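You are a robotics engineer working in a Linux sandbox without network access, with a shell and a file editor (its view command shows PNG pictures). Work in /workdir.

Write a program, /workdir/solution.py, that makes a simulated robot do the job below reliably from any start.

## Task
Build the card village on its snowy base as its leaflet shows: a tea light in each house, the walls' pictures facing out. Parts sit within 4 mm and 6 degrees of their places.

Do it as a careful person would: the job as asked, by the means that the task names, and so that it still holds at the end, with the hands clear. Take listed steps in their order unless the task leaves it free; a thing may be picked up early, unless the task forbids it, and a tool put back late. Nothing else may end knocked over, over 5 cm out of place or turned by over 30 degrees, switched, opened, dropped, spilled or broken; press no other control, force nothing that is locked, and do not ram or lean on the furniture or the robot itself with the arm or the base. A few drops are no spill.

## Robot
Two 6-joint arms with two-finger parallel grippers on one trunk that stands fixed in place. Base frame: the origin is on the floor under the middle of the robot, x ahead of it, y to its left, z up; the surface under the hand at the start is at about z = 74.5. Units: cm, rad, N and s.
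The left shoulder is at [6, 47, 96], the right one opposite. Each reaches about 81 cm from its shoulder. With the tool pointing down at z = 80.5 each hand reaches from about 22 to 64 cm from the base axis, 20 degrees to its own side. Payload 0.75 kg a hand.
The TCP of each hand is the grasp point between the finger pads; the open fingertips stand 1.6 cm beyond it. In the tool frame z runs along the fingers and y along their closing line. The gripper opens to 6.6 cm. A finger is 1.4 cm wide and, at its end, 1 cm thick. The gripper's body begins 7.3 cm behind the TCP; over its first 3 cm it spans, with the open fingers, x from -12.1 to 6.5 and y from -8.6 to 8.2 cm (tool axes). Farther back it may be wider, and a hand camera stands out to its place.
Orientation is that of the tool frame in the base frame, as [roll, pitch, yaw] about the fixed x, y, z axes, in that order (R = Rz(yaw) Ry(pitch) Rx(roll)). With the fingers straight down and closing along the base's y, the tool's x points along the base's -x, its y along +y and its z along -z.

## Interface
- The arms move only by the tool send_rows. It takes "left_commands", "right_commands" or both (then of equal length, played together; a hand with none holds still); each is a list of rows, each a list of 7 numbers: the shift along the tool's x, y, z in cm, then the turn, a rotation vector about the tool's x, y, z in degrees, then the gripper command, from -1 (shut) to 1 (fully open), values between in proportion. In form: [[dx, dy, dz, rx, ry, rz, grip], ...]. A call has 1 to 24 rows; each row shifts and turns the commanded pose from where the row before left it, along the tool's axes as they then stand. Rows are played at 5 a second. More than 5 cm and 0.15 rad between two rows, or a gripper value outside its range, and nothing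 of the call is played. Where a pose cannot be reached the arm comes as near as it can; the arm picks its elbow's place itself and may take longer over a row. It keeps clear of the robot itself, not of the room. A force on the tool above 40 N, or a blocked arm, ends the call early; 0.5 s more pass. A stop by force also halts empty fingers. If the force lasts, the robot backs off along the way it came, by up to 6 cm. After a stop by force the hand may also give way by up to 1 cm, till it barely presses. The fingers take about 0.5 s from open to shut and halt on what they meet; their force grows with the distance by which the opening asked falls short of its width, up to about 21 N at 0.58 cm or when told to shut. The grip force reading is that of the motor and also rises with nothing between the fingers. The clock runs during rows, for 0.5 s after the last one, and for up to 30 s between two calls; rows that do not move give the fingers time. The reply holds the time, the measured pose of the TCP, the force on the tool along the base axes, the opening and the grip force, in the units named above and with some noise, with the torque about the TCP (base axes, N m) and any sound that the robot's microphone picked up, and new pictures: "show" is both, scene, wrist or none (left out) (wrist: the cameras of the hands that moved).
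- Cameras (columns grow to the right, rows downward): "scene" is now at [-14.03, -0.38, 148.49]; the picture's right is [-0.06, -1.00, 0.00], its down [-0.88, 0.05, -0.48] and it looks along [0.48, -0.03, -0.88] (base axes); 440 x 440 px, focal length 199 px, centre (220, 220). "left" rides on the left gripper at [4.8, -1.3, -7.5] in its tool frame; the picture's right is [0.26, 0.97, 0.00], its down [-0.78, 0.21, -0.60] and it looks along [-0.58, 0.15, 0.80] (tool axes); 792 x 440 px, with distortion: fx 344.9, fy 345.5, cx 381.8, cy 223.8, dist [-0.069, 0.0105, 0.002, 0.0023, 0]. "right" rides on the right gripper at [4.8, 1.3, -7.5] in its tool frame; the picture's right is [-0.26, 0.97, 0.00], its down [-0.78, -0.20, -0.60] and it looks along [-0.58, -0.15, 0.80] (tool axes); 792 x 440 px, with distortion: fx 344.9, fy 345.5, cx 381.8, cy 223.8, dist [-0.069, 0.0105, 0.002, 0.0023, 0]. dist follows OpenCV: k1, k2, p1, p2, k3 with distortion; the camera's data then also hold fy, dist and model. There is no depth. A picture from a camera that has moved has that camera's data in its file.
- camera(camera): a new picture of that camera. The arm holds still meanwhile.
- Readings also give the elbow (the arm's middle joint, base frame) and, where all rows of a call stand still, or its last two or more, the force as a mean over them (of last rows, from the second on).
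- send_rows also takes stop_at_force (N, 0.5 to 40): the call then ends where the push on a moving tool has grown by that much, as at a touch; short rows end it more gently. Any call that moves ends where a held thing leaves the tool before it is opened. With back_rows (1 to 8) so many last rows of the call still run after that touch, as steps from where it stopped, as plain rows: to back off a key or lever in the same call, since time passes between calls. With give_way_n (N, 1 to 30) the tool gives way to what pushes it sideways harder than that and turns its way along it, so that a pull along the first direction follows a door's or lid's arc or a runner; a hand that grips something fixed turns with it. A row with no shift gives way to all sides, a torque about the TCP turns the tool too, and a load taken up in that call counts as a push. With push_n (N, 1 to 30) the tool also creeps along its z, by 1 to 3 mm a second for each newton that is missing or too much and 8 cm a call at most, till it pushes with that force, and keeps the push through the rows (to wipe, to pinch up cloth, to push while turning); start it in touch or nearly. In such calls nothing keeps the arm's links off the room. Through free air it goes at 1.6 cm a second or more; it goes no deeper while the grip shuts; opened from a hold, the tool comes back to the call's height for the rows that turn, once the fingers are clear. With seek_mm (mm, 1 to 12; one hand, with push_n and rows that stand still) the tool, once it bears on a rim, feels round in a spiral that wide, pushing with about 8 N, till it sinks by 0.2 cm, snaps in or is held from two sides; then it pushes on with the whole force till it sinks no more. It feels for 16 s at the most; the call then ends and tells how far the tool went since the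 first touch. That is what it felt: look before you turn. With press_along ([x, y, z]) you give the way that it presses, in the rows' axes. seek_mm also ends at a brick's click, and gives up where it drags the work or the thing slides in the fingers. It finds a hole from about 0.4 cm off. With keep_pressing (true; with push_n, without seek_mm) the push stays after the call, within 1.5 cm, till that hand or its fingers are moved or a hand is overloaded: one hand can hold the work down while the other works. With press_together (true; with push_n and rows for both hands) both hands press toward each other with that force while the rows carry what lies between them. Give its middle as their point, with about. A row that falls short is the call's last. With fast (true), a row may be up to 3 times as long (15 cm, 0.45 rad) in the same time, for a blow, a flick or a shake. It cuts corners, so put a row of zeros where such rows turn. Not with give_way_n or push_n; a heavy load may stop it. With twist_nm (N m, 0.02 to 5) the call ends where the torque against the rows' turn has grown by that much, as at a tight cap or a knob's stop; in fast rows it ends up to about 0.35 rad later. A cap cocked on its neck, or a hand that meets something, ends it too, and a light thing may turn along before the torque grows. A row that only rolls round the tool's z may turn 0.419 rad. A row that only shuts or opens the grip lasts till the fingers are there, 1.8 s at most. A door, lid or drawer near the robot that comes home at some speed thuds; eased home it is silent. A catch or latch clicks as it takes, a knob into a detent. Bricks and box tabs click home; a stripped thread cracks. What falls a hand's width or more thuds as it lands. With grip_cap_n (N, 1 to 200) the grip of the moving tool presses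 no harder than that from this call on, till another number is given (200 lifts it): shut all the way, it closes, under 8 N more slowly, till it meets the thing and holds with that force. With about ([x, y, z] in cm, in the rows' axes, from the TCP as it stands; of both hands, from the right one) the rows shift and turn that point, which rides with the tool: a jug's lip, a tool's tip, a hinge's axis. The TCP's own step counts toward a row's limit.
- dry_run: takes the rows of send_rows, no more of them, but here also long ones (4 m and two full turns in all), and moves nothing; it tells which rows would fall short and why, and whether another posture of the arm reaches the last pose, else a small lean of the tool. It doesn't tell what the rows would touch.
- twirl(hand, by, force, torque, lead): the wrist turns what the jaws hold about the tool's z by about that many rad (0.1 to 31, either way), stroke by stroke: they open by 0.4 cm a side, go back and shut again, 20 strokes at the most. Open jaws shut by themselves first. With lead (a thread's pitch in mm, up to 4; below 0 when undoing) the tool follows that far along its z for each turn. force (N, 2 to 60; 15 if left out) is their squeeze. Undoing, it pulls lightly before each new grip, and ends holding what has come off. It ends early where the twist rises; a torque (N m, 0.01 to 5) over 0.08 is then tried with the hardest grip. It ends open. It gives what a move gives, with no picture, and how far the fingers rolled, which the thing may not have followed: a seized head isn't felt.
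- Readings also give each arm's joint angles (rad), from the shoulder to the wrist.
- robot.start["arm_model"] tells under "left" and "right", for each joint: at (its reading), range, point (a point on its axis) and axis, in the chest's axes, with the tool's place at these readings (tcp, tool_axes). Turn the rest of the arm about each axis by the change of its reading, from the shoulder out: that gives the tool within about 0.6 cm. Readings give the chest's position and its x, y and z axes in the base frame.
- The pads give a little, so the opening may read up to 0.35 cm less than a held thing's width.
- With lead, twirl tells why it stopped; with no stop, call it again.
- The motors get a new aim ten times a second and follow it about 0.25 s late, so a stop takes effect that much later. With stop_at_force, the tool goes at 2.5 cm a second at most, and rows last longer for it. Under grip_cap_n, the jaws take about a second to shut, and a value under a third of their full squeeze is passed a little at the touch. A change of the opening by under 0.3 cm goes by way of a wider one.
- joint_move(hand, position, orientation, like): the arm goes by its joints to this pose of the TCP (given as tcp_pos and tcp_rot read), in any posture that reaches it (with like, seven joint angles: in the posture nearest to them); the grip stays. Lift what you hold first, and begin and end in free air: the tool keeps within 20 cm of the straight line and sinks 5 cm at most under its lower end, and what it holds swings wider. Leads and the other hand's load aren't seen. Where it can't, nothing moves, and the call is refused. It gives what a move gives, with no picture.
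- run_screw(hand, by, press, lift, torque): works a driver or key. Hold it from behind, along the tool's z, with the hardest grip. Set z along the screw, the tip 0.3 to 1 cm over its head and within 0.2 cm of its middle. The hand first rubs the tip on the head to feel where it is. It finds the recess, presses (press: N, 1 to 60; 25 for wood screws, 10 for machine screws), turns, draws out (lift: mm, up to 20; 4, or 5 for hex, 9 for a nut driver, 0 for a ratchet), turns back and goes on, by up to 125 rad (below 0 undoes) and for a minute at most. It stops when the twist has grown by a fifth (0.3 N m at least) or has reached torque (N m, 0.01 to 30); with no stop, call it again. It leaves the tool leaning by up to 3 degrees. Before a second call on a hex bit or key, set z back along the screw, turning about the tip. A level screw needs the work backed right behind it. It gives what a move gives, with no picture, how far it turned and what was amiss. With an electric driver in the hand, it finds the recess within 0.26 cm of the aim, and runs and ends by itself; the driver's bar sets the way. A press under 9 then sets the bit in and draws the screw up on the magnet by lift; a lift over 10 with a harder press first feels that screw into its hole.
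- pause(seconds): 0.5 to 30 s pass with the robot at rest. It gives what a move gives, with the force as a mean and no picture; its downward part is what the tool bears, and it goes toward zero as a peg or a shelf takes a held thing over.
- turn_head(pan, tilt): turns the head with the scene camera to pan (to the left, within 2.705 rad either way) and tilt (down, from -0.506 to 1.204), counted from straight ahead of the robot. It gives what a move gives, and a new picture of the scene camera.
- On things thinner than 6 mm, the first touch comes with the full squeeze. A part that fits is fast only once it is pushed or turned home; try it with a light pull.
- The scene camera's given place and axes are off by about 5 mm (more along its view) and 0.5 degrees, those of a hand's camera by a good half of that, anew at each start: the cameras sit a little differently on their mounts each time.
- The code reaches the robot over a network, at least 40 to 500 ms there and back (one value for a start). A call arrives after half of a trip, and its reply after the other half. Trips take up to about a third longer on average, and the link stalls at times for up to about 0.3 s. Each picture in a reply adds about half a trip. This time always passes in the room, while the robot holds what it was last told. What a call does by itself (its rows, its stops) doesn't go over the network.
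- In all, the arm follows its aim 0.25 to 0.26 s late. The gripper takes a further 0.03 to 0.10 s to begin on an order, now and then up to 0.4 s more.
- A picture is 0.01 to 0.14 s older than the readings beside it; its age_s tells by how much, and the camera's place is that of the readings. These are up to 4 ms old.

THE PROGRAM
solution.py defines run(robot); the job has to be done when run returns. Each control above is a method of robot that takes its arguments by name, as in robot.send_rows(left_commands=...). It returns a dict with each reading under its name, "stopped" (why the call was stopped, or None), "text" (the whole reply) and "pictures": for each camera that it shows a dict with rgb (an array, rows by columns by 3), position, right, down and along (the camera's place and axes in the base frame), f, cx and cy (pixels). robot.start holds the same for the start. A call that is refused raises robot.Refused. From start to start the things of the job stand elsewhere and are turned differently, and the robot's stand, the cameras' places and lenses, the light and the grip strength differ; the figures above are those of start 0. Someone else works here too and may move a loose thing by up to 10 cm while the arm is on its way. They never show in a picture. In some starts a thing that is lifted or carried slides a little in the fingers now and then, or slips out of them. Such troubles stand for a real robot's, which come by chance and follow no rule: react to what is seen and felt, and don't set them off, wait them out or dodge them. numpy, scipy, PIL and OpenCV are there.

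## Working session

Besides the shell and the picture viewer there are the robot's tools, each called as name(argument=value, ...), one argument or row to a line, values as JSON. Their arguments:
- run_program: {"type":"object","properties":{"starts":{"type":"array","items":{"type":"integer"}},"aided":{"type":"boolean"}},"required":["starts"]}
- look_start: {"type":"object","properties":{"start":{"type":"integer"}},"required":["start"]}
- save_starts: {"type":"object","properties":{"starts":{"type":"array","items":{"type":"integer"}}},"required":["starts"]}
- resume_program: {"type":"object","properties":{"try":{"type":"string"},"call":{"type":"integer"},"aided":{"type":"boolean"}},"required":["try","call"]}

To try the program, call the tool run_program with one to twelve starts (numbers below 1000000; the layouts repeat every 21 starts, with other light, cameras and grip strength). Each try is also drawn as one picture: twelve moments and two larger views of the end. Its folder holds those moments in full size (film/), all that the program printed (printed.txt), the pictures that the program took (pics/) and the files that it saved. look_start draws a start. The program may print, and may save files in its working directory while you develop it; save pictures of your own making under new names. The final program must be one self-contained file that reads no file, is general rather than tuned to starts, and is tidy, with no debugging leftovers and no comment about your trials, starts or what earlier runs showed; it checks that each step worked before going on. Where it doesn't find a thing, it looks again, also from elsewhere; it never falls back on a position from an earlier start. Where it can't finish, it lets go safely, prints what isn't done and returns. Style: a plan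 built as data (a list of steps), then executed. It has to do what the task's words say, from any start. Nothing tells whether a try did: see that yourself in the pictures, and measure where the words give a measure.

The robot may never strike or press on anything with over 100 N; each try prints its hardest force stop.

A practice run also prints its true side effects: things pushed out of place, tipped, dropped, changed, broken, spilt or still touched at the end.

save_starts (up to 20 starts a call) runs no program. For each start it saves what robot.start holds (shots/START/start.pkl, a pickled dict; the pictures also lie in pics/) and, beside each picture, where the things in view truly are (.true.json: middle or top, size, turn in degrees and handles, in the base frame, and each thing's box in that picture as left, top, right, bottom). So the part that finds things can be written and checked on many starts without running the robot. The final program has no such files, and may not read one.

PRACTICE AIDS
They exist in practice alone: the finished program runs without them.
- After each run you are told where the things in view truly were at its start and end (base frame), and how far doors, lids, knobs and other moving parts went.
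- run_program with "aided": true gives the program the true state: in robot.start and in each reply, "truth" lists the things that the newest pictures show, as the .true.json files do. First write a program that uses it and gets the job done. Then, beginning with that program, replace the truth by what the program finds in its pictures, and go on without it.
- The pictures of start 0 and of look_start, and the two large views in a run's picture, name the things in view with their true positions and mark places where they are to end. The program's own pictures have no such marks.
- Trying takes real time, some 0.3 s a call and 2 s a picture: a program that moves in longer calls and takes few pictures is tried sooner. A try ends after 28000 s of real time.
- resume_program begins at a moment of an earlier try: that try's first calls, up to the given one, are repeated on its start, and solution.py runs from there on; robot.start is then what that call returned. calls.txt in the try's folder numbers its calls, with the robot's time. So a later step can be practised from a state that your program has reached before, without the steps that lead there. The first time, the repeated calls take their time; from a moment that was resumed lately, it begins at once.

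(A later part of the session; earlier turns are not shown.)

View /workdir/tmp/b.png

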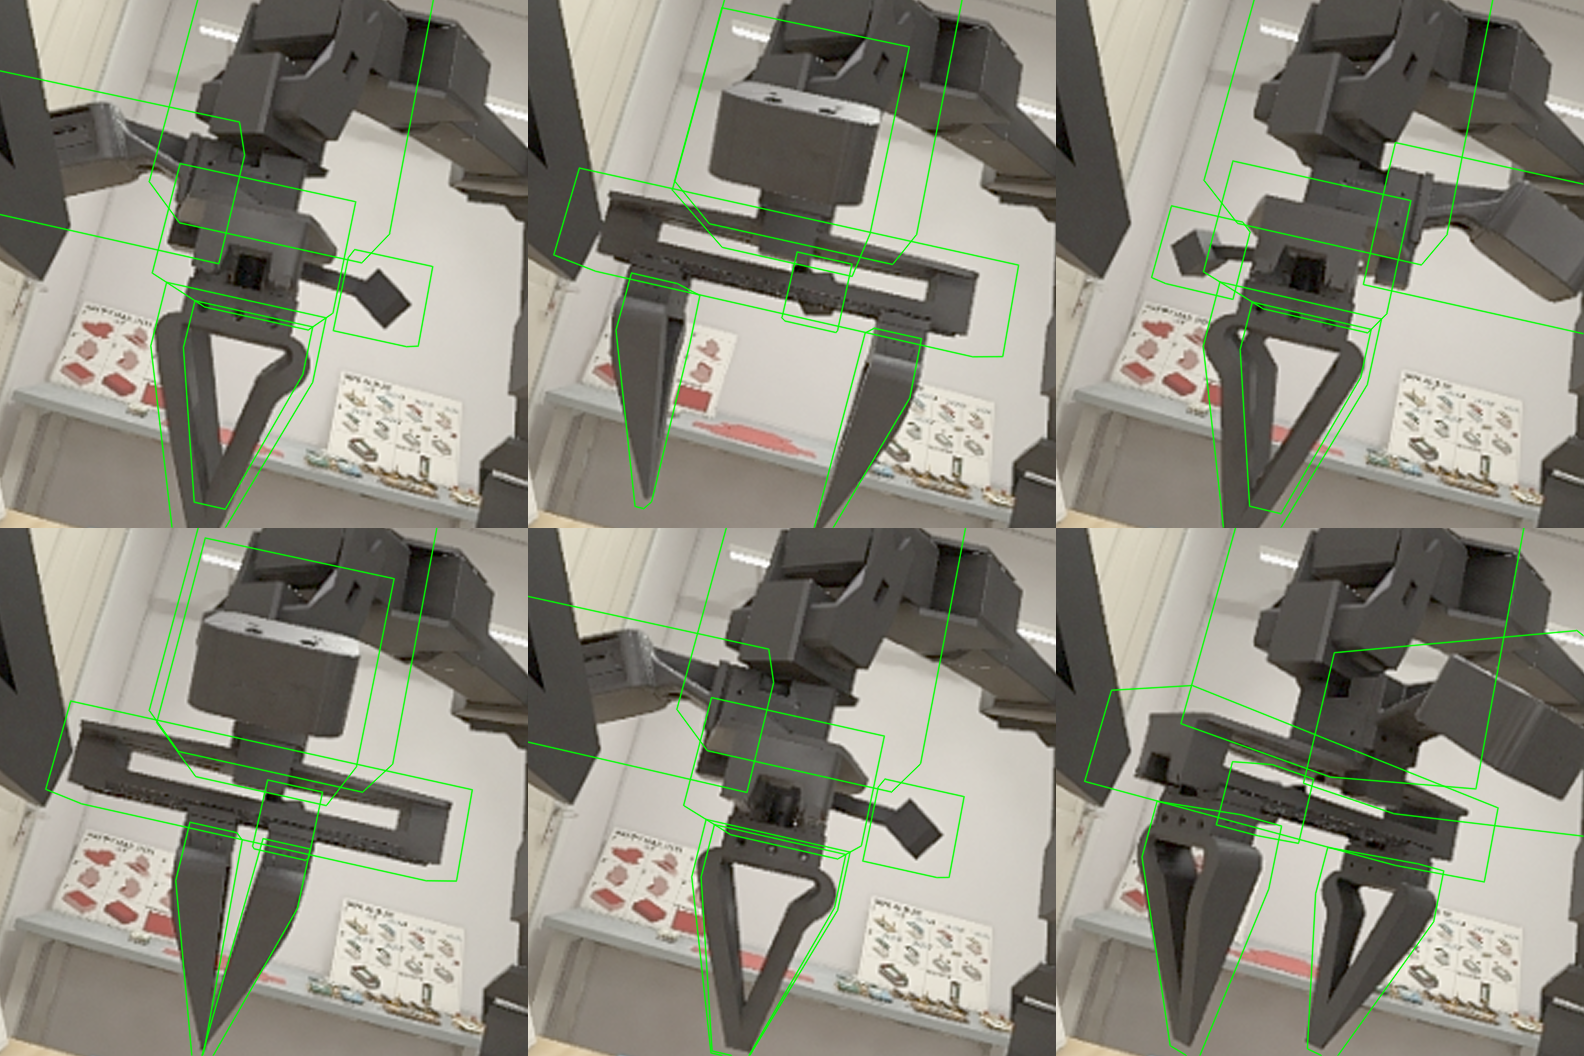

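```bash
cd /workdir && ls -la . src dev runs && wc -l src/*.py && cat src/a_geom.py
```

```text
.:
total 84
drwxr-xr-x  9 agent agent  4096 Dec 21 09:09 .
drwxr-xr-x 22 root  root   4096 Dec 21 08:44 ..
drwxr-xr-x  2 agent agent  4096 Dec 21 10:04 dev
drwxr-xr-x  2 agent agent  4096 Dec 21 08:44 pics
drwxr-xr-x 15 agent agent  4096 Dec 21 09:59 runs
drwxr-xr-x 22 agent agent  4096 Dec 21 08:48 shots
-rw-r--r--  1 agent agent 48323 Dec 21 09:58 solution.py
drwxr-xr-x  2 agent agent  4096 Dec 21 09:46 src
drwxr-xr-x  3 agent agent  4096 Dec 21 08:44 start0
drwxr-xr-x  2 agent agent  4096 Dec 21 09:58 tmp

dev:
total 136
drwxr-xr-x 2 agent agent 4096 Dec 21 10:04 .
drwxr-xr-x 9 agent agent 4096 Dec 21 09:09 ..
-rw-r--r-- 1 agent agent  921 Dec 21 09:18 common.py
-rw-r--r-- 1 agent agent  400 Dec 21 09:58 dry.py
-rw-r--r-- 1 agent agent  589 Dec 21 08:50 e1.py
-rw-r--r-- 1 agent agent  901 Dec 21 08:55 e2.py
-rw-r--r-- 1 agent agent 1866 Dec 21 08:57 e3.py
-rw-r--r-- 1 agent agent 1293 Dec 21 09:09 e4.py
-rw-r--r-- 1 agent agent 1940 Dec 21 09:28 e5.py
-rw-r--r-- 1 agent agent 1937 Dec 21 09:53 e6.py
-rw-r--r-- 1 agent agent 1827 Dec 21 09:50 e7.py
-rw-r--r-- 1 agent agent 1640 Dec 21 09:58 e8.py
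-rw-r--r-- 1 agent agent 1023 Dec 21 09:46 fake.py
-rw-r--r-- 1 agent agent 2700 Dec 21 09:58 harness.py
-rw-r--r-- 1 agent agent 2347 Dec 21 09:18 id1.py
-rw-r--r-- 1 agent agent 1739 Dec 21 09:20 id2.py
-rw-r--r-- 1 agent agent  477 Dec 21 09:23 id3.py
-rw-r--r-- 1 agent agent  474 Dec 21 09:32 id4.py
-rw-r--r-- 1 agent agent 1441 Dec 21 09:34 id5.py
-rw-r--r-- 1 agent agent 1736 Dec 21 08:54 kin.py
-rw-r--r-- 1 agent agent 1491 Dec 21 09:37 layouts.py
-rw-r--r-- 1 agent agent 1833 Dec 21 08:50 lib0.py
-rw-r--r-- 1 agent agent 2898 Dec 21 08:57 lib1.py
-rw-r--r-- 1 agent agent 1471 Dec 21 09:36 m4.py
-rw-r--r-- 1 agent agent  516 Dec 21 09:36 m5.py
-rw-r--r-- 1 agent agent 1543 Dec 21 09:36 m6.py
-rw-r--r-- 1 agent agent 1158 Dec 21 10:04 m7.py
-rw-r--r-- 1 agent agent 4843 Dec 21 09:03 meas.py
-rw-r--r-- 1 agent agent 2481 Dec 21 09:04 meas2.py
-rw-r--r-- 1 agent agent  516 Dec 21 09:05 meas3.py
-rw-r--r-- 1 agent agent 1783 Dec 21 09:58 plan0.py
-rw-r--r-- 1 agent agent  702 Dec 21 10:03 sh.py
-rw-r--r-- 1 agent agent 2887 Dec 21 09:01 util.py

runs:
total 60
drwxr-xr-x 15 agent agent 4096 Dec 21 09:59 .
drwxr-xr-x  9 agent agent 4096 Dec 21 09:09 ..
drwxr-xr-x  3 agent agent 4096 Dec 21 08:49 002_start1
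drwxr-xr-x  4 agent agent 4096 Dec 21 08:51 003_start0
drwxr-xr-x  4 agent agent 4096 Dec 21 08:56 004_start0
drwxr-xr-x  4 agent agent 4096 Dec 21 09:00 005_start0
drwxr-xr-x  4 agent agent 4096 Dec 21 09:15 006_start0
drwxr-xr-x  4 agent agent 4096 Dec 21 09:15 006_start1
drwxr-xr-x  4 agent agent 4096 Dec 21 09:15 006_start9
drwxr-xr-x  4 agent agent 4096 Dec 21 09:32 007_start0
drwxr-xr-x  4 agent agent 4096 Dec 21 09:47 008_start0
drwxr-xr-x  4 agent agent 4096 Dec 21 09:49 009_start0
drwxr-xr-x  3 agent agent 4096 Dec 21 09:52 010_start0
drwxr-xr-x  4 agent agent 4096 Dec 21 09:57 011_start0
drwxr-xr-x  4 agent agent 4096 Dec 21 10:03 012_start0

src:
total 60
drwxr-xr-x 2 agent agent  4096 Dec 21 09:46 .
drwxr-xr-x 9 agent agent  4096 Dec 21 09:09 ..
-rw-r--r-- 1 agent agent  4327 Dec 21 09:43 a_geom.py
-rw-r--r-- 1 agent agent 11076 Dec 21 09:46 b_shapes.py
-rw-r--r-- 1 agent agent 10990 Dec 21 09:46 c_vision.py
-rw-r--r-- 1 agent agent  6520 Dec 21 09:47 e_arm.py
-rw-r--r-- 1 agent agent 11070 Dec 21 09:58 f_bench.py
  143 src/a_geom.py
  222 src/b_shapes.py
  225 src/c_vision.py
  136 src/e_arm.py
  216 src/f_bench.py
  942 total
import functools
import itertools

import cv2
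import numpy as np
from scipy.optimize import least_squares
from scipy.spatial import ConvexHull
from scipy.spatial.transform import Rotation

# ---------------------------------------------------------------- poses (4 x 4, cm)

X, Y, Z = np.eye(3)
DEG = np.pi / 180
TABLE = 74.5


def shift(x=0.0, y=0.0, z=0.0):
    T = np.eye(4)
    T[:3, 3] = x, y, z
    return T


def spin(vector):
    T = np.eye(4)
    T[:3, :3] = cv2.Rodrigues(np.asarray(vector, float))[0]
    return T


def turn(axis, degrees):
    return spin(axis * degrees * DEG)


def inverse(T):
    out = np.eye(4)
    out[:3, :3] = T[:3, :3].T
    out[:3, 3] = -T[:3, :3].T @ T[:3, 3]
    return out


def apply(T, points):
    return np.asarray(points, float) @ T[:3, :3].T + T[:3, 3]


def step(twist):
    """The pose that a shift and a rotation vector lead to."""
    T = spin(twist[3:])
    T[:3, 3] = twist[:3]
    return T


def between(A, B):
    """Shift and rotation vector from pose A to pose B, in the axes of A."""
    T = inverse(A) @ B
    return np.r_[T[:3, 3], Rotation.from_matrix(T[:3, :3]).as_rotvec()]


def apart(A, B):
    """Distance (cm) and angle (degrees) between two poses."""
    twist = between(A, B)
    return np.linalg.norm(twist[:3]), np.linalg.norm(twist[3:]) / DEG


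def blend(A, B, part):
    return A @ step(between(A, B) * part)


def adjoint(T):
    R = T[:3, :3]
    return np.block([[R, np.cross(T[:3, 3], R.T).T], [np.zeros((3, 3)), R]])


def spread(*sizes):
    """Six sizes in cm and rad, from two or six in cm and degrees."""
    return np.repeat(sizes, 6 // len(sizes)) * np.repeat([1, DEG], 3)


def unit(v):
    return v / np.maximum(np.linalg.norm(v, axis=-1, keepdims=True), 1e-9)


# ---------------------------------------------------------------- arm kinematics

SIGN = {"left": 1, "right": -1}
UPPER_ARM, UPPER_BEND, FOREARM, WRIST_TO_TCP = 30.59, 0.1962, 30.0, 19.97
LIMITS = np.array([[-3.054, 3.054], [-1.815, 1.2217], [0.035, 3.1067],
                   [-3.054, 3.054], [-1.8326, 2.199], [-3.054, 3.054]])
DOWN = turn(Y, 180)


def shoulder(side):
    return np.array([6.0, 47.0 * SIGN[side], 96.0])


def chain(side, q):
    """The frames of the six joints and of the tool."""
    up = -SIGN[side] * Z
    frames = [shift(*shoulder(side)) @ spin(up * q[0])]
    frames.append(frames[-1] @ spin(Y * q[1]))
    elbow = UPPER_ARM * np.array([np.sin(UPPER_BEND), 0, np.cos(UPPER_BEND)])
    frames.append(frames[-1] @ shift(*elbow) @ spin(Y * q[2]))
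    frames.append(frames[-1] @ shift(z=FOREARM) @ spin(up * q[3]))
    frames.append(frames[-1] @ spin(Y * q[4]))
    frames.append(frames[-1] @ spin(up * q[5]))
    frames.append(frames[-1] @ shift(z=WRIST_TO_TCP))
    return frames


def forward(side, q):
    return chain(side, q)[-1]


def jacobian(side, q):
    """The tool's twist, in its own axes, for each joint's turn."""
    frames = chain(side, q)
    axes = np.array([F[:3, 1] if i in (1, 2, 4) else -SIGN[side] * F[:3, 2] for i, F in enumerate(frames[:6])])
    arms = frames[6][:3, 3] - np.array([F[:3, 3] for F in frames[:6]])
    R = frames[6][:3, :3]
    return np.vstack([(np.cross(axes, arms) @ R).T, (axes @ R).T])


def joints_for(side, T):
    """Joint angles (elbow up, wrist bent down) for a tool pose, or None beyond the arm's length."""
    wrist = T[:3, 3] - T[:3, 2] * WRIST_TO_TCP - shoulder(side)
    cosine = (wrist @ wrist - UPPER_ARM ** 2 - FOREARM ** 2) / (2 * UPPER_ARM * FOREARM)
    if abs(cosine) >= 1:
        return None
    heading, bend = np.arctan2(wrist[1], wrist[0]), np.arccos(cosine)
    lean = (np.arctan2(np.hypot(*wrist[:2]), wrist[2])
            - np.arctan2(FOREARM * np.sin(bend), UPPER_ARM + FOREARM * cosine))
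    M = (spin(Z * heading) @ spin(Y * (lean + bend)))[:3, :3].T @ T[:3, :3]
    g = -SIGN[side]
    return np.array([g * heading, lean - UPPER_BEND, bend + UPPER_BEND, g * np.arctan2(M[1, 2], M[0, 2]),
                     np.arccos(np.clip(M[2, 2], -1, 1)), g * np.arctan2(M[2, 1], -M[2, 0])])


def mount(side):
    """The hand camera's nominal pose in the tool frame."""
    g = SIGN[side]
    u, _, v = np.linalg.svd(np.array([[0.256 * g, 0.967, 0], [-0.776, 0.205 * g, -0.597], [-0.577, 0.153 * g, 0.803]]).T)
    T = shift(4.81, -1.29 * g, -7.47)
    T[:3, :3] = u @ v
    return T
```

```bash
cd /workdir && cat src/b_shapes.py
```

```text
# ---------------------------------------------------------------- what the things look like

RED, BLUE, FIR, MINT = (165, 38, 34), (75, 135, 175), (38, 108, 60), (145, 178, 148)
WHITE, CREAM, FLAME, BRICK = (220, 220, 218), (225, 218, 198), (215, 170, 75), (115, 52, 42)
WOOD, GRAVEL, RING, KRAFT = (190, 155, 105), (150, 135, 112), (175, 160, 135), (170, 140, 100)
PAINT = {"red": RED, "blue": BLUE}

BOARD = 1.4             # thickness of the base and of the rack
CARD = 0.3              # thickness of a card
TAB = 0.8               # length of the tab under a card
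TAB_WIDTH = {"door": 4.0, "gable": 2.8, "window": 3.4, "short": 3.0, "tall": 5.4}
PLOTS = {"red": (-4.9, 1.2), "blue": (4.9, 1.2)}
LAWNS = {"red": (-12.6, -2.2), "blue": (12.6, -2.2)}
WALL_OFFSET = 2.95      # from the middle of a plot to its slots
WALL_SIDES = (("door", 0), ("window", 90), ("gable", 180), ("window", 270))
EAVES = {"red": 5.0, "blue": 7.0}
GABLE = 3.15            # height of a gable above the eaves
RIDGE = 4.06            # height of a roof's ridge above its lower edges
OPEN = 6.6              # the gripper's full opening


def rectangle(x, y, half_x, half_y):
    return np.array([(x - half_x, y - half_y), (x + half_x, y - half_y),
                     (x + half_x, y + half_y), (x - half_x, y + half_y)])


def circle(x, y, radius, count=48, arc=360):
    angles = np.linspace(0, arc * DEG, count, endpoint=arc < 360)
    return np.c_[x + radius * np.cos(angles), y + radius * np.sin(angles)]


def mirrored(right_half):
    """The whole outline of a shape that is symmetric about x = 0."""
    half = np.array(right_half, float)
    return np.vstack([half, half[half[:, 0] > 0][::-1] * (-1, 1)])


def flat(points, z=0.0):
    return np.c_[points, np.full(len(points), z)]


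def box(xs, ys, zs):
    return np.array(list(itertools.product(xs, ys, zs)), float)


class Shape:
    """A thing's coloured edges and patches, the triangles that hide what lies behind, and its bulk."""

    def __init__(self):
        self.edges = np.zeros((0, 15))      # point, tangent, face normal, colour inside, colour outside
        self.patches = np.zeros((0, 10))    # point, normal, colour, weight
        self.triangles = np.zeros((0, 3, 3))
        self.hulls = []
        self.hides_itself = False

    def line(self, frame, corners, inside, outside=None, closed=True, gap=0.3):
        """Edges in the plane z = 0 of a frame, seen from +z, with the inside to their left."""
        corners = np.asarray(corners, float)
        ends = np.roll(corners, -1, 0)
        for a, b in list(zip(corners, ends))[:None if closed else -1]:
            count = max(1, round(np.linalg.norm(b - a) / gap))
            points = apply(frame, flat(a + (b - a) * (np.arange(count)[:, None] + 0.5) / count))
            rest = np.r_[frame[:3, :2] @ unit(b - a), frame[:3, 2], inside, outside or (np.nan,) * 3]
            self.edges = np.vstack([self.edges, np.c_[points, np.tile(rest, (count, 1))]])

    def paint(self, frame, points, colour, weight=1.0):
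        """Spots of a colour, seen from +z; with a negative weight, spots that must not have it."""
        rest = np.r_[frame[:3, 2], colour, weight]
        self.patches = np.vstack([self.patches, np.c_[apply(frame, flat(points)), np.tile(rest, (len(points), 1))]])

    def sheet(self, frame, corners, thickness=CARD):
        """A convex plate below the plane z = 0 of a frame."""
        p = apply(frame, flat(corners, -thickness / 2))
        self.triangles = np.vstack([self.triangles, [(p[0], p[i], p[i + 1]) for i in range(1, len(p) - 1)]])
        self.hulls.append(ConvexHull(apply(frame, np.vstack([flat(corners), flat(corners, -thickness)]))))

    def block(self, corners):
        self.hulls.append(ConvexHull(corners))
        self.triangles = np.vstack([self.triangles, corners[self.hulls[-1].simplices]])

    def corners(self):
        return np.vstack([hull.points[hull.vertices] for hull in self.hulls])

    def dots(self):
        """Points all over the surface."""
        points = []
        for a, b, c in np.vstack([hull.points[hull.simplices] for hull in self.hulls]):
            count = int(max(np.linalg.norm([a - b, b - c, c - a], axis=1)) / 0.4) + 1
            i, j = np.triu_indices(count + 1)
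            points.append(a + np.outer(i, b - a) / count + np.outer(j - i, c - a) / count)
        points = np.vstack([self.corners] + points)
        pitch = max(0.7, np.ptp(points, axis=0).max() / 25)
        return points[np.unique(np.floor(points / pitch), axis=0, return_index=True)[1]]

    def planes(self):
        """The bounding planes of each hull, as many for each."""
        sets = [np.unique(hull.equations.round(5), axis=0) for hull in self.hulls]
        return np.array([np.resize(planes, (max(map(len, sets)), 4)) for planes in sets], np.float32)

    def gap(self, pose, points):
        """The least distance between the shape, standing at a pose, and some points."""
        local = apply(inverse(pose), points)
        near = ((local > self.corners.min(0) - 4) & (local < self.corners.max(0) + 4)).all(1)
        heights = self.planes[..., :3] @ local[near].T.astype(np.float32) + self.planes[..., 3:]
        return float(heights.max(1).min(initial=4.0))


def base_shape():
    """Base frame: z = 0 on its top, x toward the blue plot, the paths on the side of -y."""
    shape, top = Shape(), np.eye(4)
    shape.line(top, rectangle(0, 0, 16, 5.75), WHITE, WOOD, gap=0.6)
    shape.paint(top, box((-15, -10, 0, 10, 15), (-4.9, 1.5, 4.7), [0])[:, :2], WHITE)
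    for colour, (x, y) in PLOTS.items():
        for kind, side in WALL_SIDES:
            frame = shift(x, y) @ turn(Z, side)
            shape.line(frame, [(-3.1, -3.5), (3.1, -3.5)], PAINT[colour], WHITE, False)
            shape.line(frame, rectangle(0, -WALL_OFFSET, TAB_WIDTH[kind] / 2 + 0.16, 0.285)[::-1], PAINT[colour], WHITE)
        for side in (-1, 1):
            shape.line(top, [(x + 1.1 * side, -4 - 1.6 * side), (x + 1.1 * side, -4 + 1.6 * side)], GRAVEL, WHITE, False)
        shape.line(shift(x, y, 0.4), circle(0, 0, 2.35), RING)
        shape.line(top, circle(*LAWNS[colour], 2.305), MINT, WHITE)
        shape.paint(top, np.vstack([rectangle(x, y, 2.7, 2.7), circle(x, y, 1.0, 6)]), PAINT[colour])
        shape.paint(top, rectangle(*LAWNS[colour], 1.0, 1.2), MINT)
    shape.hulls.append(ConvexHull(box((-16, 16), (-5.75, 5.75), (-0.01, 0))))
    return shape


def card_outline(kind, colour):
    if kind == "short":
        return mirrored([(1.5, -TAB), (1.5, 0), (2.7, 0), (2.7, 0.25), (1.62, 2.2), (2.25, 2.2), (1.25, 4.2),
                         (1.75, 4.2), (0.78, 6.0), (0.45, 6.0), (0.18, 5.4), (0.18, 3.0)])
    if kind == "tall":
        return mirrored([(0, 3.0), (0.18, 3.0), (0.18, 0.6), (0.45, 0), (2.7, 0), (2.7, 0.25), (1.72, 2.2), (2.3, 2.2),
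                         (1.32, 4.2), (1.8, 4.2), (0.9, 6.0), (1.3, 6.0), (0.65, 7.6), (0.9, 7.6), (0, 9.2)])
    tab, eaves = TAB_WIDTH[kind] / 2, EAVES[colour]
    top = [(2.75, 0), (2.75, eaves)] if kind == "window" else [(3.1, 0), (3.1, eaves + 0.05), (0, eaves + GABLE)]
    return mirrored([(tab, -TAB), (tab, 0)] + top)


def card_shape(kind, colour):
    """Card frame: x along the card, z up from its shoulders, the picture on the side of -y."""
    shape, outline = Shape(), card_outline(kind, colour)
    front = turn(X, 90) @ shift(z=CARD / 2)
    paint = PAINT.get(colour, FIR)
    plain = [(x, z) for x in (-1.6, 1.6) for z in (1.0, 4.0)] if colour else [(-1.2, 1.2), (1.2, 1.2), (-0.8, 3), (0.8, 3)]
    for face, tone in ((front, paint), (turn(Z, 180) @ front, KRAFT if colour else FIR)):
        shape.line(face, outline, tone)
        shape.paint(face, plain + [(0, outline[:, 1].max() - 1)], tone)
    if kind == "window":
        rows = (2.55,) if colour == "red" else (2.15, 5.15)
    else:
        rows = (5.15,) if (kind, colour) == ("door", "blue") else ()
    for x, z in itertools.product((-1.4, 1.4), rows):
        shape.line(front, rectangle(x, z, 0.8, 0.95)[::-1], paint, WHITE)
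    if kind == "door":
        arch = np.vstack([(1.2, 0.1), circle(0, 2.35, 1.2, 13, 180), (-1.2, 0.1)])
        shape.line(front, arch[::-1], paint, WHITE, False)
    if kind == "gable":
        shape.line(front, circle(0, EAVES[colour] + 0.25, 0.95, 24)[::-1], paint, WHITE)
    upper = outline[outline[:, 1] >= 0]
    shape.sheet(front, upper[ConvexHull(upper).vertices])
    if kind != "tall":
        shape.sheet(front, rectangle(0, -TAB / 2, TAB_WIDTH[kind] / 2, TAB / 2))
    return shape


def roof_shape():
    """Roof frame: z = 0 under its lower edges, the ridge along y."""
    shape, length = Shape(), 3.83 * np.sqrt(2)
    shape.hides_itself = True
    for side in (0, 180):
        slope = turn(Z, side) @ shift(z=RIDGE) @ turn(Y, 45)
        shape.line(slope, rectangle(length / 2, 0, length / 2, 3.8), WHITE, closed=False)
        shape.sheet(slope, rectangle(length / 2, 0, length / 2, 3.8))
        shape.paint(slope, box((2, 4.5), (-3, 0, 3), [0])[:, :2], WHITE)
        shape.paint(slope, box([0.5], (-3, 3), [0])[:, :2], WHITE)
        shape.paint(turn(Z, side), [(5.2, -2.5), (5.2, 2.5), (-2.8, 5.2), (2.8, 5.2)], WHITE, -0.7)
    for side, foot in ((0, RIDGE), (90, RIDGE - 0.8), (180, RIDGE), (270, RIDGE - 0.8)):
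        wall = turn(Z, side) @ turn(X, 90) @ shift(z=0.8)
        shape.line(wall, [(-0.8, 5.6), (-0.8, RIDGE - 0.8), (0, foot), (0.8, RIDGE - 0.8), (0.8, 5.6)], BRICK, closed=False)
        shape.paint(wall, [(0, 4.4), (0, 5.2)], BRICK, 2)
    shape.block(box((-0.8, 0.8), (-0.8, 0.8), (3.3, 6.1)))
    return shape


def light_shape():
    """Tea light frame: z = 0 under the middle of its body."""
    shape, top = Shape(), shift(z=1.7)
    shape.line(top, circle(0, 0, 1.9), CREAM)
    shape.paint(top, circle(0, 0, 1.3, 10), CREAM)
    shape.paint(shift(z=2.5), [(0, 0)], FLAME, 3)
    shape.paint(np.eye(4), circle(0, 0, 3.4, 10), CREAM, -0.7)
    shape.sheet(top, circle(0, 0, 1.9, 10), 1.7)
    shape.block(box((-0.35, 0.35), (-0.35, 0.35), (1.7, 3.6)))
    return shape


@functools.lru_cache(None)
def hand_shape(side, opening):
    """Tool frame: two fingers, their rail, the camera, a bracket and the wrist."""
    shape = Shape()
    for way in (-1, 1):
        cuts = ((1.6, 0.7, (0, 0.35)), (-4.8, 2.8, (0.4, 2.3)), (-7.0, 2.8, (0.5, 2.3)))
        shape.block(np.vstack([box((-x, x), way * (opening / 2 + np.array(ys)), [z]) for z, x, ys in cuts]))
    half = max(7.9, 5.4 + opening / 2)
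    shape.block(box((-2.8, 2.8), (-half, half), (-10.5, -7.0)))
    shape.hulls.append(ConvexHull(mount(side)[:3, 3] + box((-1.3, 1.8), (-1.3, 1.3), (-2.5, 0.6))))
    shape.block(box((-12.4, -2), (-2.6, 2.6), (-14, -8.8)))
    shape.block(box((-4.5, 4.5), (-4.5, 4.5), (-24, -10.5)))
    return shape


def forearm_shape():
    """In the frame of the fourth joint, from the wrist back past the elbow."""
    shape = Shape()
    shape.block(box((-4, 4), (-4.5, 4.5), (-FOREARM - 4, 0)))
    return shape
```

```bash
cd /workdir && cat src/c_vision.py
```

```text
# ---------------------------------------------------------------- fitting shapes to pictures

def tint(rgb):
    """Hue and saturation of colours, whatever their brightness."""
    logs = np.log(np.maximum(rgb, 0) + 12.0)
    return logs[..., ::2] - logs[..., 1:2]


def likeness(seen, wanted, breadth=0.2):
    """How well seen colours fit wanted ones, from 0 to 1."""
    want = tint(wanted)
    width = breadth * (1 + np.linalg.norm(want, axis=-1))
    hue = ((tint(seen) - want) ** 2).sum(-1) / width ** 2
    level = np.log((seen.max(-1) + 5) / (wanted.max(-1) + 5))
    return np.exp(-0.5 * (hue + (np.maximum(abs(level + 0.2) - 0.5, 0) / 0.25) ** 2))


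class Body:
    """Anything whose pose is estimated: a thing on the table or a hand."""

    def __init__(self, name, pose, shape=None):
        self.name, self.pose, self.shape = name, pose, shape or Shape()
        self.seat, self.level, self.doubt, self.swing = None, TABLE, 0.5, 2


class Tie:
    """The belief that a body stands at anchor.pose @ offset (or at offset), give or take sigma (cm, degrees)."""

    def __init__(self, body, offset, sigma, anchor=None):
        self.body, self.offset, self.anchor = body, offset, anchor
        self.sigma = spread(*sigma)


class View:
    """A picture, taken by a camera that rides on a body."""

    def __init__(self, picture, body, mounting, balance=1.0, arms=()):
        self.rgb, self.body, self.mounting, self.balance, self.arms = picture["rgb"], body, mounting, balance, list(arms)
        self.focal = np.array([picture["f"], picture.get("fy", picture["f"])])
        self.centre = np.array([picture["cx"], picture["cy"]])
        self.distortion = picture.get("dist", np.zeros(5))
        self.size = np.array(self.rgb.shape[1::-1])

    def image(self):
        return cv2.GaussianBlur((self.rgb * self.balance).astype(np.float32), (0, 0), 0.7)

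    @property
    def pose(self):
        return self.body.pose @ self.mounting

    def pixels(self, points):
        """Where points of the room lie in the picture; far outside it if they are out of sight."""
        local = apply(inverse(self.pose), points)
        depth = np.maximum(local[..., 2], 0.5)
        x, y = np.clip(local[..., 0] / depth, -1.8, 1.8), np.clip(local[..., 1] / depth, -1.8, 1.8)
        k1, k2, p1, p2, _ = self.distortion
        r2 = x * x + y * y
        scale = 1 + r2 * (k1 + k2 * r2)
        bent = np.stack([x * scale + 2 * p1 * x * y + p2 * (r2 + 2 * x * x),
                         y * scale + 2 * p2 * x * y + p1 * (r2 + 2 * y * y)], -1)
        return np.where(local[..., 2:] > 0.5, bent * self.focal + self.centre, -1e3)

    def shows(self, pixels, border=3):
        return ((pixels > border) & (pixels < self.size - 1 - border)).all(-1)

    def colours(self, pixels):
        grid = pixels.reshape(-1, pixels.shape[-2], 2).astype(np.float32)
        parts = [cv2.remap(self.image, grid[i:i + 30000], None, cv2.INTER_LINEAR, borderMode=cv2.BORDER_REPLICATE)
                 for i in range(0, len(grid), 30000)]
        return np.vstack(parts).reshape(*pixels.shape[:-1], 3)

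    def hidden(self, points, triangles, slack=0.35):
        """Which points lie behind any of the triangles."""
        if not len(triangles) or not len(points):
            return np.zeros(len(points), bool)
        eye = self.pose[:3, 3]
        rays, corners = points - eye, triangles - eye
        volume = np.linalg.det(corners)
        walls = np.cross(corners, np.roll(corners, -1, 1)) * np.sign(volume)[:, None, None]
        sides = (rays @ walls.reshape(-1, 3).T).reshape(len(rays), -1, 3)
        reach = 1 - slack / np.linalg.norm(rays, axis=1)
        return ((sides.min(2) > 0) & (sides.sum(2) * reach[:, None] > abs(volume))).any(1)


class Edges:
    """The edges of some bodies that a view should show, and where the picture has them."""

    def __init__(self, view, bodies, blockers):
        self.view, self.bodies = view, bodies
        eye = view.pose[:3, 3]
        meshes = {b: apply(b.pose, b.shape.triangles) for b in blockers + view.arms}
        rows, owners = [np.zeros((0, 15))], [np.zeros(0, int)]
        for index, body in enumerate(bodies):
            edges = body.shape.edges
            points = apply(body.pose, edges[:, :3])
            facing = (unit(eye - points) * (edges[:, 6:9] @ body.pose[:3, :3].T)).sum(1) > 0.04
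            keep = np.flatnonzero(facing & view.shows(view.pixels(points)))
            others = [mesh for b, mesh in meshes.items() if b is not body or b.shape.hides_itself]
            keep = keep[~view.hidden(points[keep], np.vstack([np.zeros((0, 3, 3))] + others))]
            rows.append(edges[keep])
            owners.append(np.full(len(keep), index))
        self.rows, self.owner = np.vstack(rows), np.concatenate(owners)
        points, tangents, normals = self.placed(0), self.placed(3), self.placed(6)
        self.start = view.pixels(points)
        along = unit(view.pixels(points + 0.01 * tangents) - self.start)
        self.inward = along[:, ::-1] * (1, -1)

    def placed(self, column):
        """Points (column 0) or directions of the edges in the room."""
        poses = np.array([b.pose for b in self.bodies])[self.owner]
        turned = np.einsum("nij,nj->ni", poses[:, :3, :3], self.rows[:, column:column + 3])
        return turned + poses[:, :3, 3] if column == 0 else turned

    def scores(self, reach):
        """For each edge, how much each place across it, up to reach pixels off, looks like that edge."""
        offsets = np.arange(-reach - 3, reach + 3.1, 0.5)
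        seen = self.view.colours(self.start[:, None] + offsets[:, None] * self.inward[:, None])
        inside, outside = self.rows[:, None, 9:12], self.rows[:, None, 12:15]
        change = seen[:, 7:-5] - seen[:, 5:-7]
        strength = np.linalg.norm(change, axis=-1)
        like = likeness(seen, inside)
        within, beyond = like[:, 10:-2], like[:, 2:-10]
        agree = np.maximum((unit(change) * unit(np.nan_to_num(inside - outside))).sum(-1), 0)
        differ = np.maximum(1 - beyond / np.maximum(within, 0.05), 0.1)
        known = np.isfinite(outside[..., 0])
        trust = within * np.where(known, agree ** 2, differ)
        return offsets[6:-6], strength * np.where(known, agree, 1), trust

    def match(self, reach):
        """Finds each edge within reach pixels: sets its offset and the weight of the find."""
        offsets, strength, trust = self.scores(reach + 0.5)
        before, here, after = strength[:, :-2], strength[:, 1:-1], strength[:, 2:]
        quality = ((here >= before) & (here > after)) * trust[:, 1:-1] * here ** 2 / (here ** 2 + 64)
        best = (quality * np.sqrt(here) * np.exp(-(offsets[1:-1] / reach) ** 2)).argmax(1)
        at = np.arange(len(best)), best
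        bow = np.minimum(before[at] - 2 * here[at] + after[at], -1e-6)
        self.found = offsets[1:-1][best] + 0.25 * np.clip((before[at] - after[at]) / bow, -1, 1)
        self.weight = np.where(quality[at] > 0.1, quality[at], 0)

    def errors(self):
        """Each edge's distance from its find in pixels, and how that changes as its point moves in the room."""
        points = self.placed(0)
        pixels = self.view.pixels(points)
        slopes = np.stack([((self.view.pixels(points + 0.01 * axis) - pixels) * self.inward).sum(1) / 0.01
                           for axis in (X, Y, Z)], 1)
        return ((pixels - self.start) * self.inward).sum(1) - self.found, slopes, points


def leverage(pose, points, slopes):
    """Carries slopes at points over to a twist of the pose that the points ride on."""
    R = pose[:3, :3]
    return np.c_[slopes @ R, np.cross(points - pose[:3, 3], slopes) @ R]


def solve(sets, ties, scale):
    """One robust least-squares step for all tied bodies; returns the covariance of each."""
    free = list(dict.fromkeys(tie.body for tie in ties))
    slot = {body: slice(6 * i, 6 * i + 6) for i, body in enumerate(free)}
    rows, errors = [], []
    for tie in ties:
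        J = np.zeros((6, 6 * len(free)))
        J[:, slot[tie.body]] = np.eye(6)
        if tie.anchor in slot:
            J[:, slot[tie.anchor]] = -adjoint(inverse(tie.offset))
        expected = tie.offset if tie.anchor is None else tie.anchor.pose @ tie.offset
        rows.append(J / tie.sigma[:, None])
        errors.append(between(expected, tie.body.pose) / tie.sigma)
    for edges in sets:
        error, slopes, points = edges.errors()
        J = np.zeros((len(error), 6 * len(free)))
        if edges.view.body in slot:
            J[:, slot[edges.view.body]] -= leverage(edges.view.body.pose, points, slopes)
        for index, body in enumerate(edges.bodies):
            if body in slot:
                own = edges.owner == index
                J[own, slot[body]] += leverage(body.pose, points[own], slopes[own])
        weight = np.sqrt(edges.weight) / (1 + (error / scale) ** 2) / max(scale, 0.8)
        rows.append(J * weight[:, None])
        errors.append(error * weight)
    J, error = np.vstack(rows), np.concatenate(errors)
    covariance = np.linalg.inv(J.T @ J)
    change = -covariance @ (J.T @ error)
    for body in free:
        body.pose = body.pose @ step(change[slot[body]])
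    return {body: covariance[slot[body], slot[body]] for body in free}


def fit(views, bodies, blockers, ties, reaches):
    """Moves the tied bodies till the shapes match the pictures, searching ever more narrowly."""
    for reach in reaches:
        sets = [edges for edges in (Edges(view, bodies, blockers) for view in views) if len(edges.rows)]
        for edges in sets:
            edges.match(reach)
        for scale in (reach / 1.5, reach / 2.5, reach / 3):
            covariance = solve(sets, ties, scale)
    return sets, covariance


def support(sets, body):
    """How many of a body's edges the pictures confirm, and how many they should show."""
    good = total = 0
    for edges in sets:
        own = edges.owner == (edges.bodies.index(body) if body in edges.bodies else -1)
        good += (own & (edges.weight > 0) & (abs(edges.errors()[0]) < 1.0)).sum()
        total += own.sum()
    return good, total


def slide(view, bodies, blockers, reach):
    """The shift of the picture, up to reach pixels, that best lays the shapes' colours on it."""
    edges = Edges(view, bodies, blockers)
    if not len(edges.rows):
        return np.zeros(2)
    every = slice(None, None, max(1, len(edges.rows) // 250))
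    start, inward, inside = edges.start[every], edges.inward[every], edges.rows[every, 9:12]
    best = np.zeros(2)
    for span, pitch in ((reach, 4), (4, 1)):
        grid = best + np.array(list(itertools.product(np.arange(-span, span + 1, pitch), repeat=2)))
        within, beyond = (likeness(view.colours(start + grid[:, None] + d * inward), inside) for d in (pitch + 1, -pitch - 1))
        score = (within * (1 - beyond)).sum(1) * (1 - 0.2 * (grid ** 2).sum(1) / reach ** 2)
        best = grid[score.argmax()]
    return best
```

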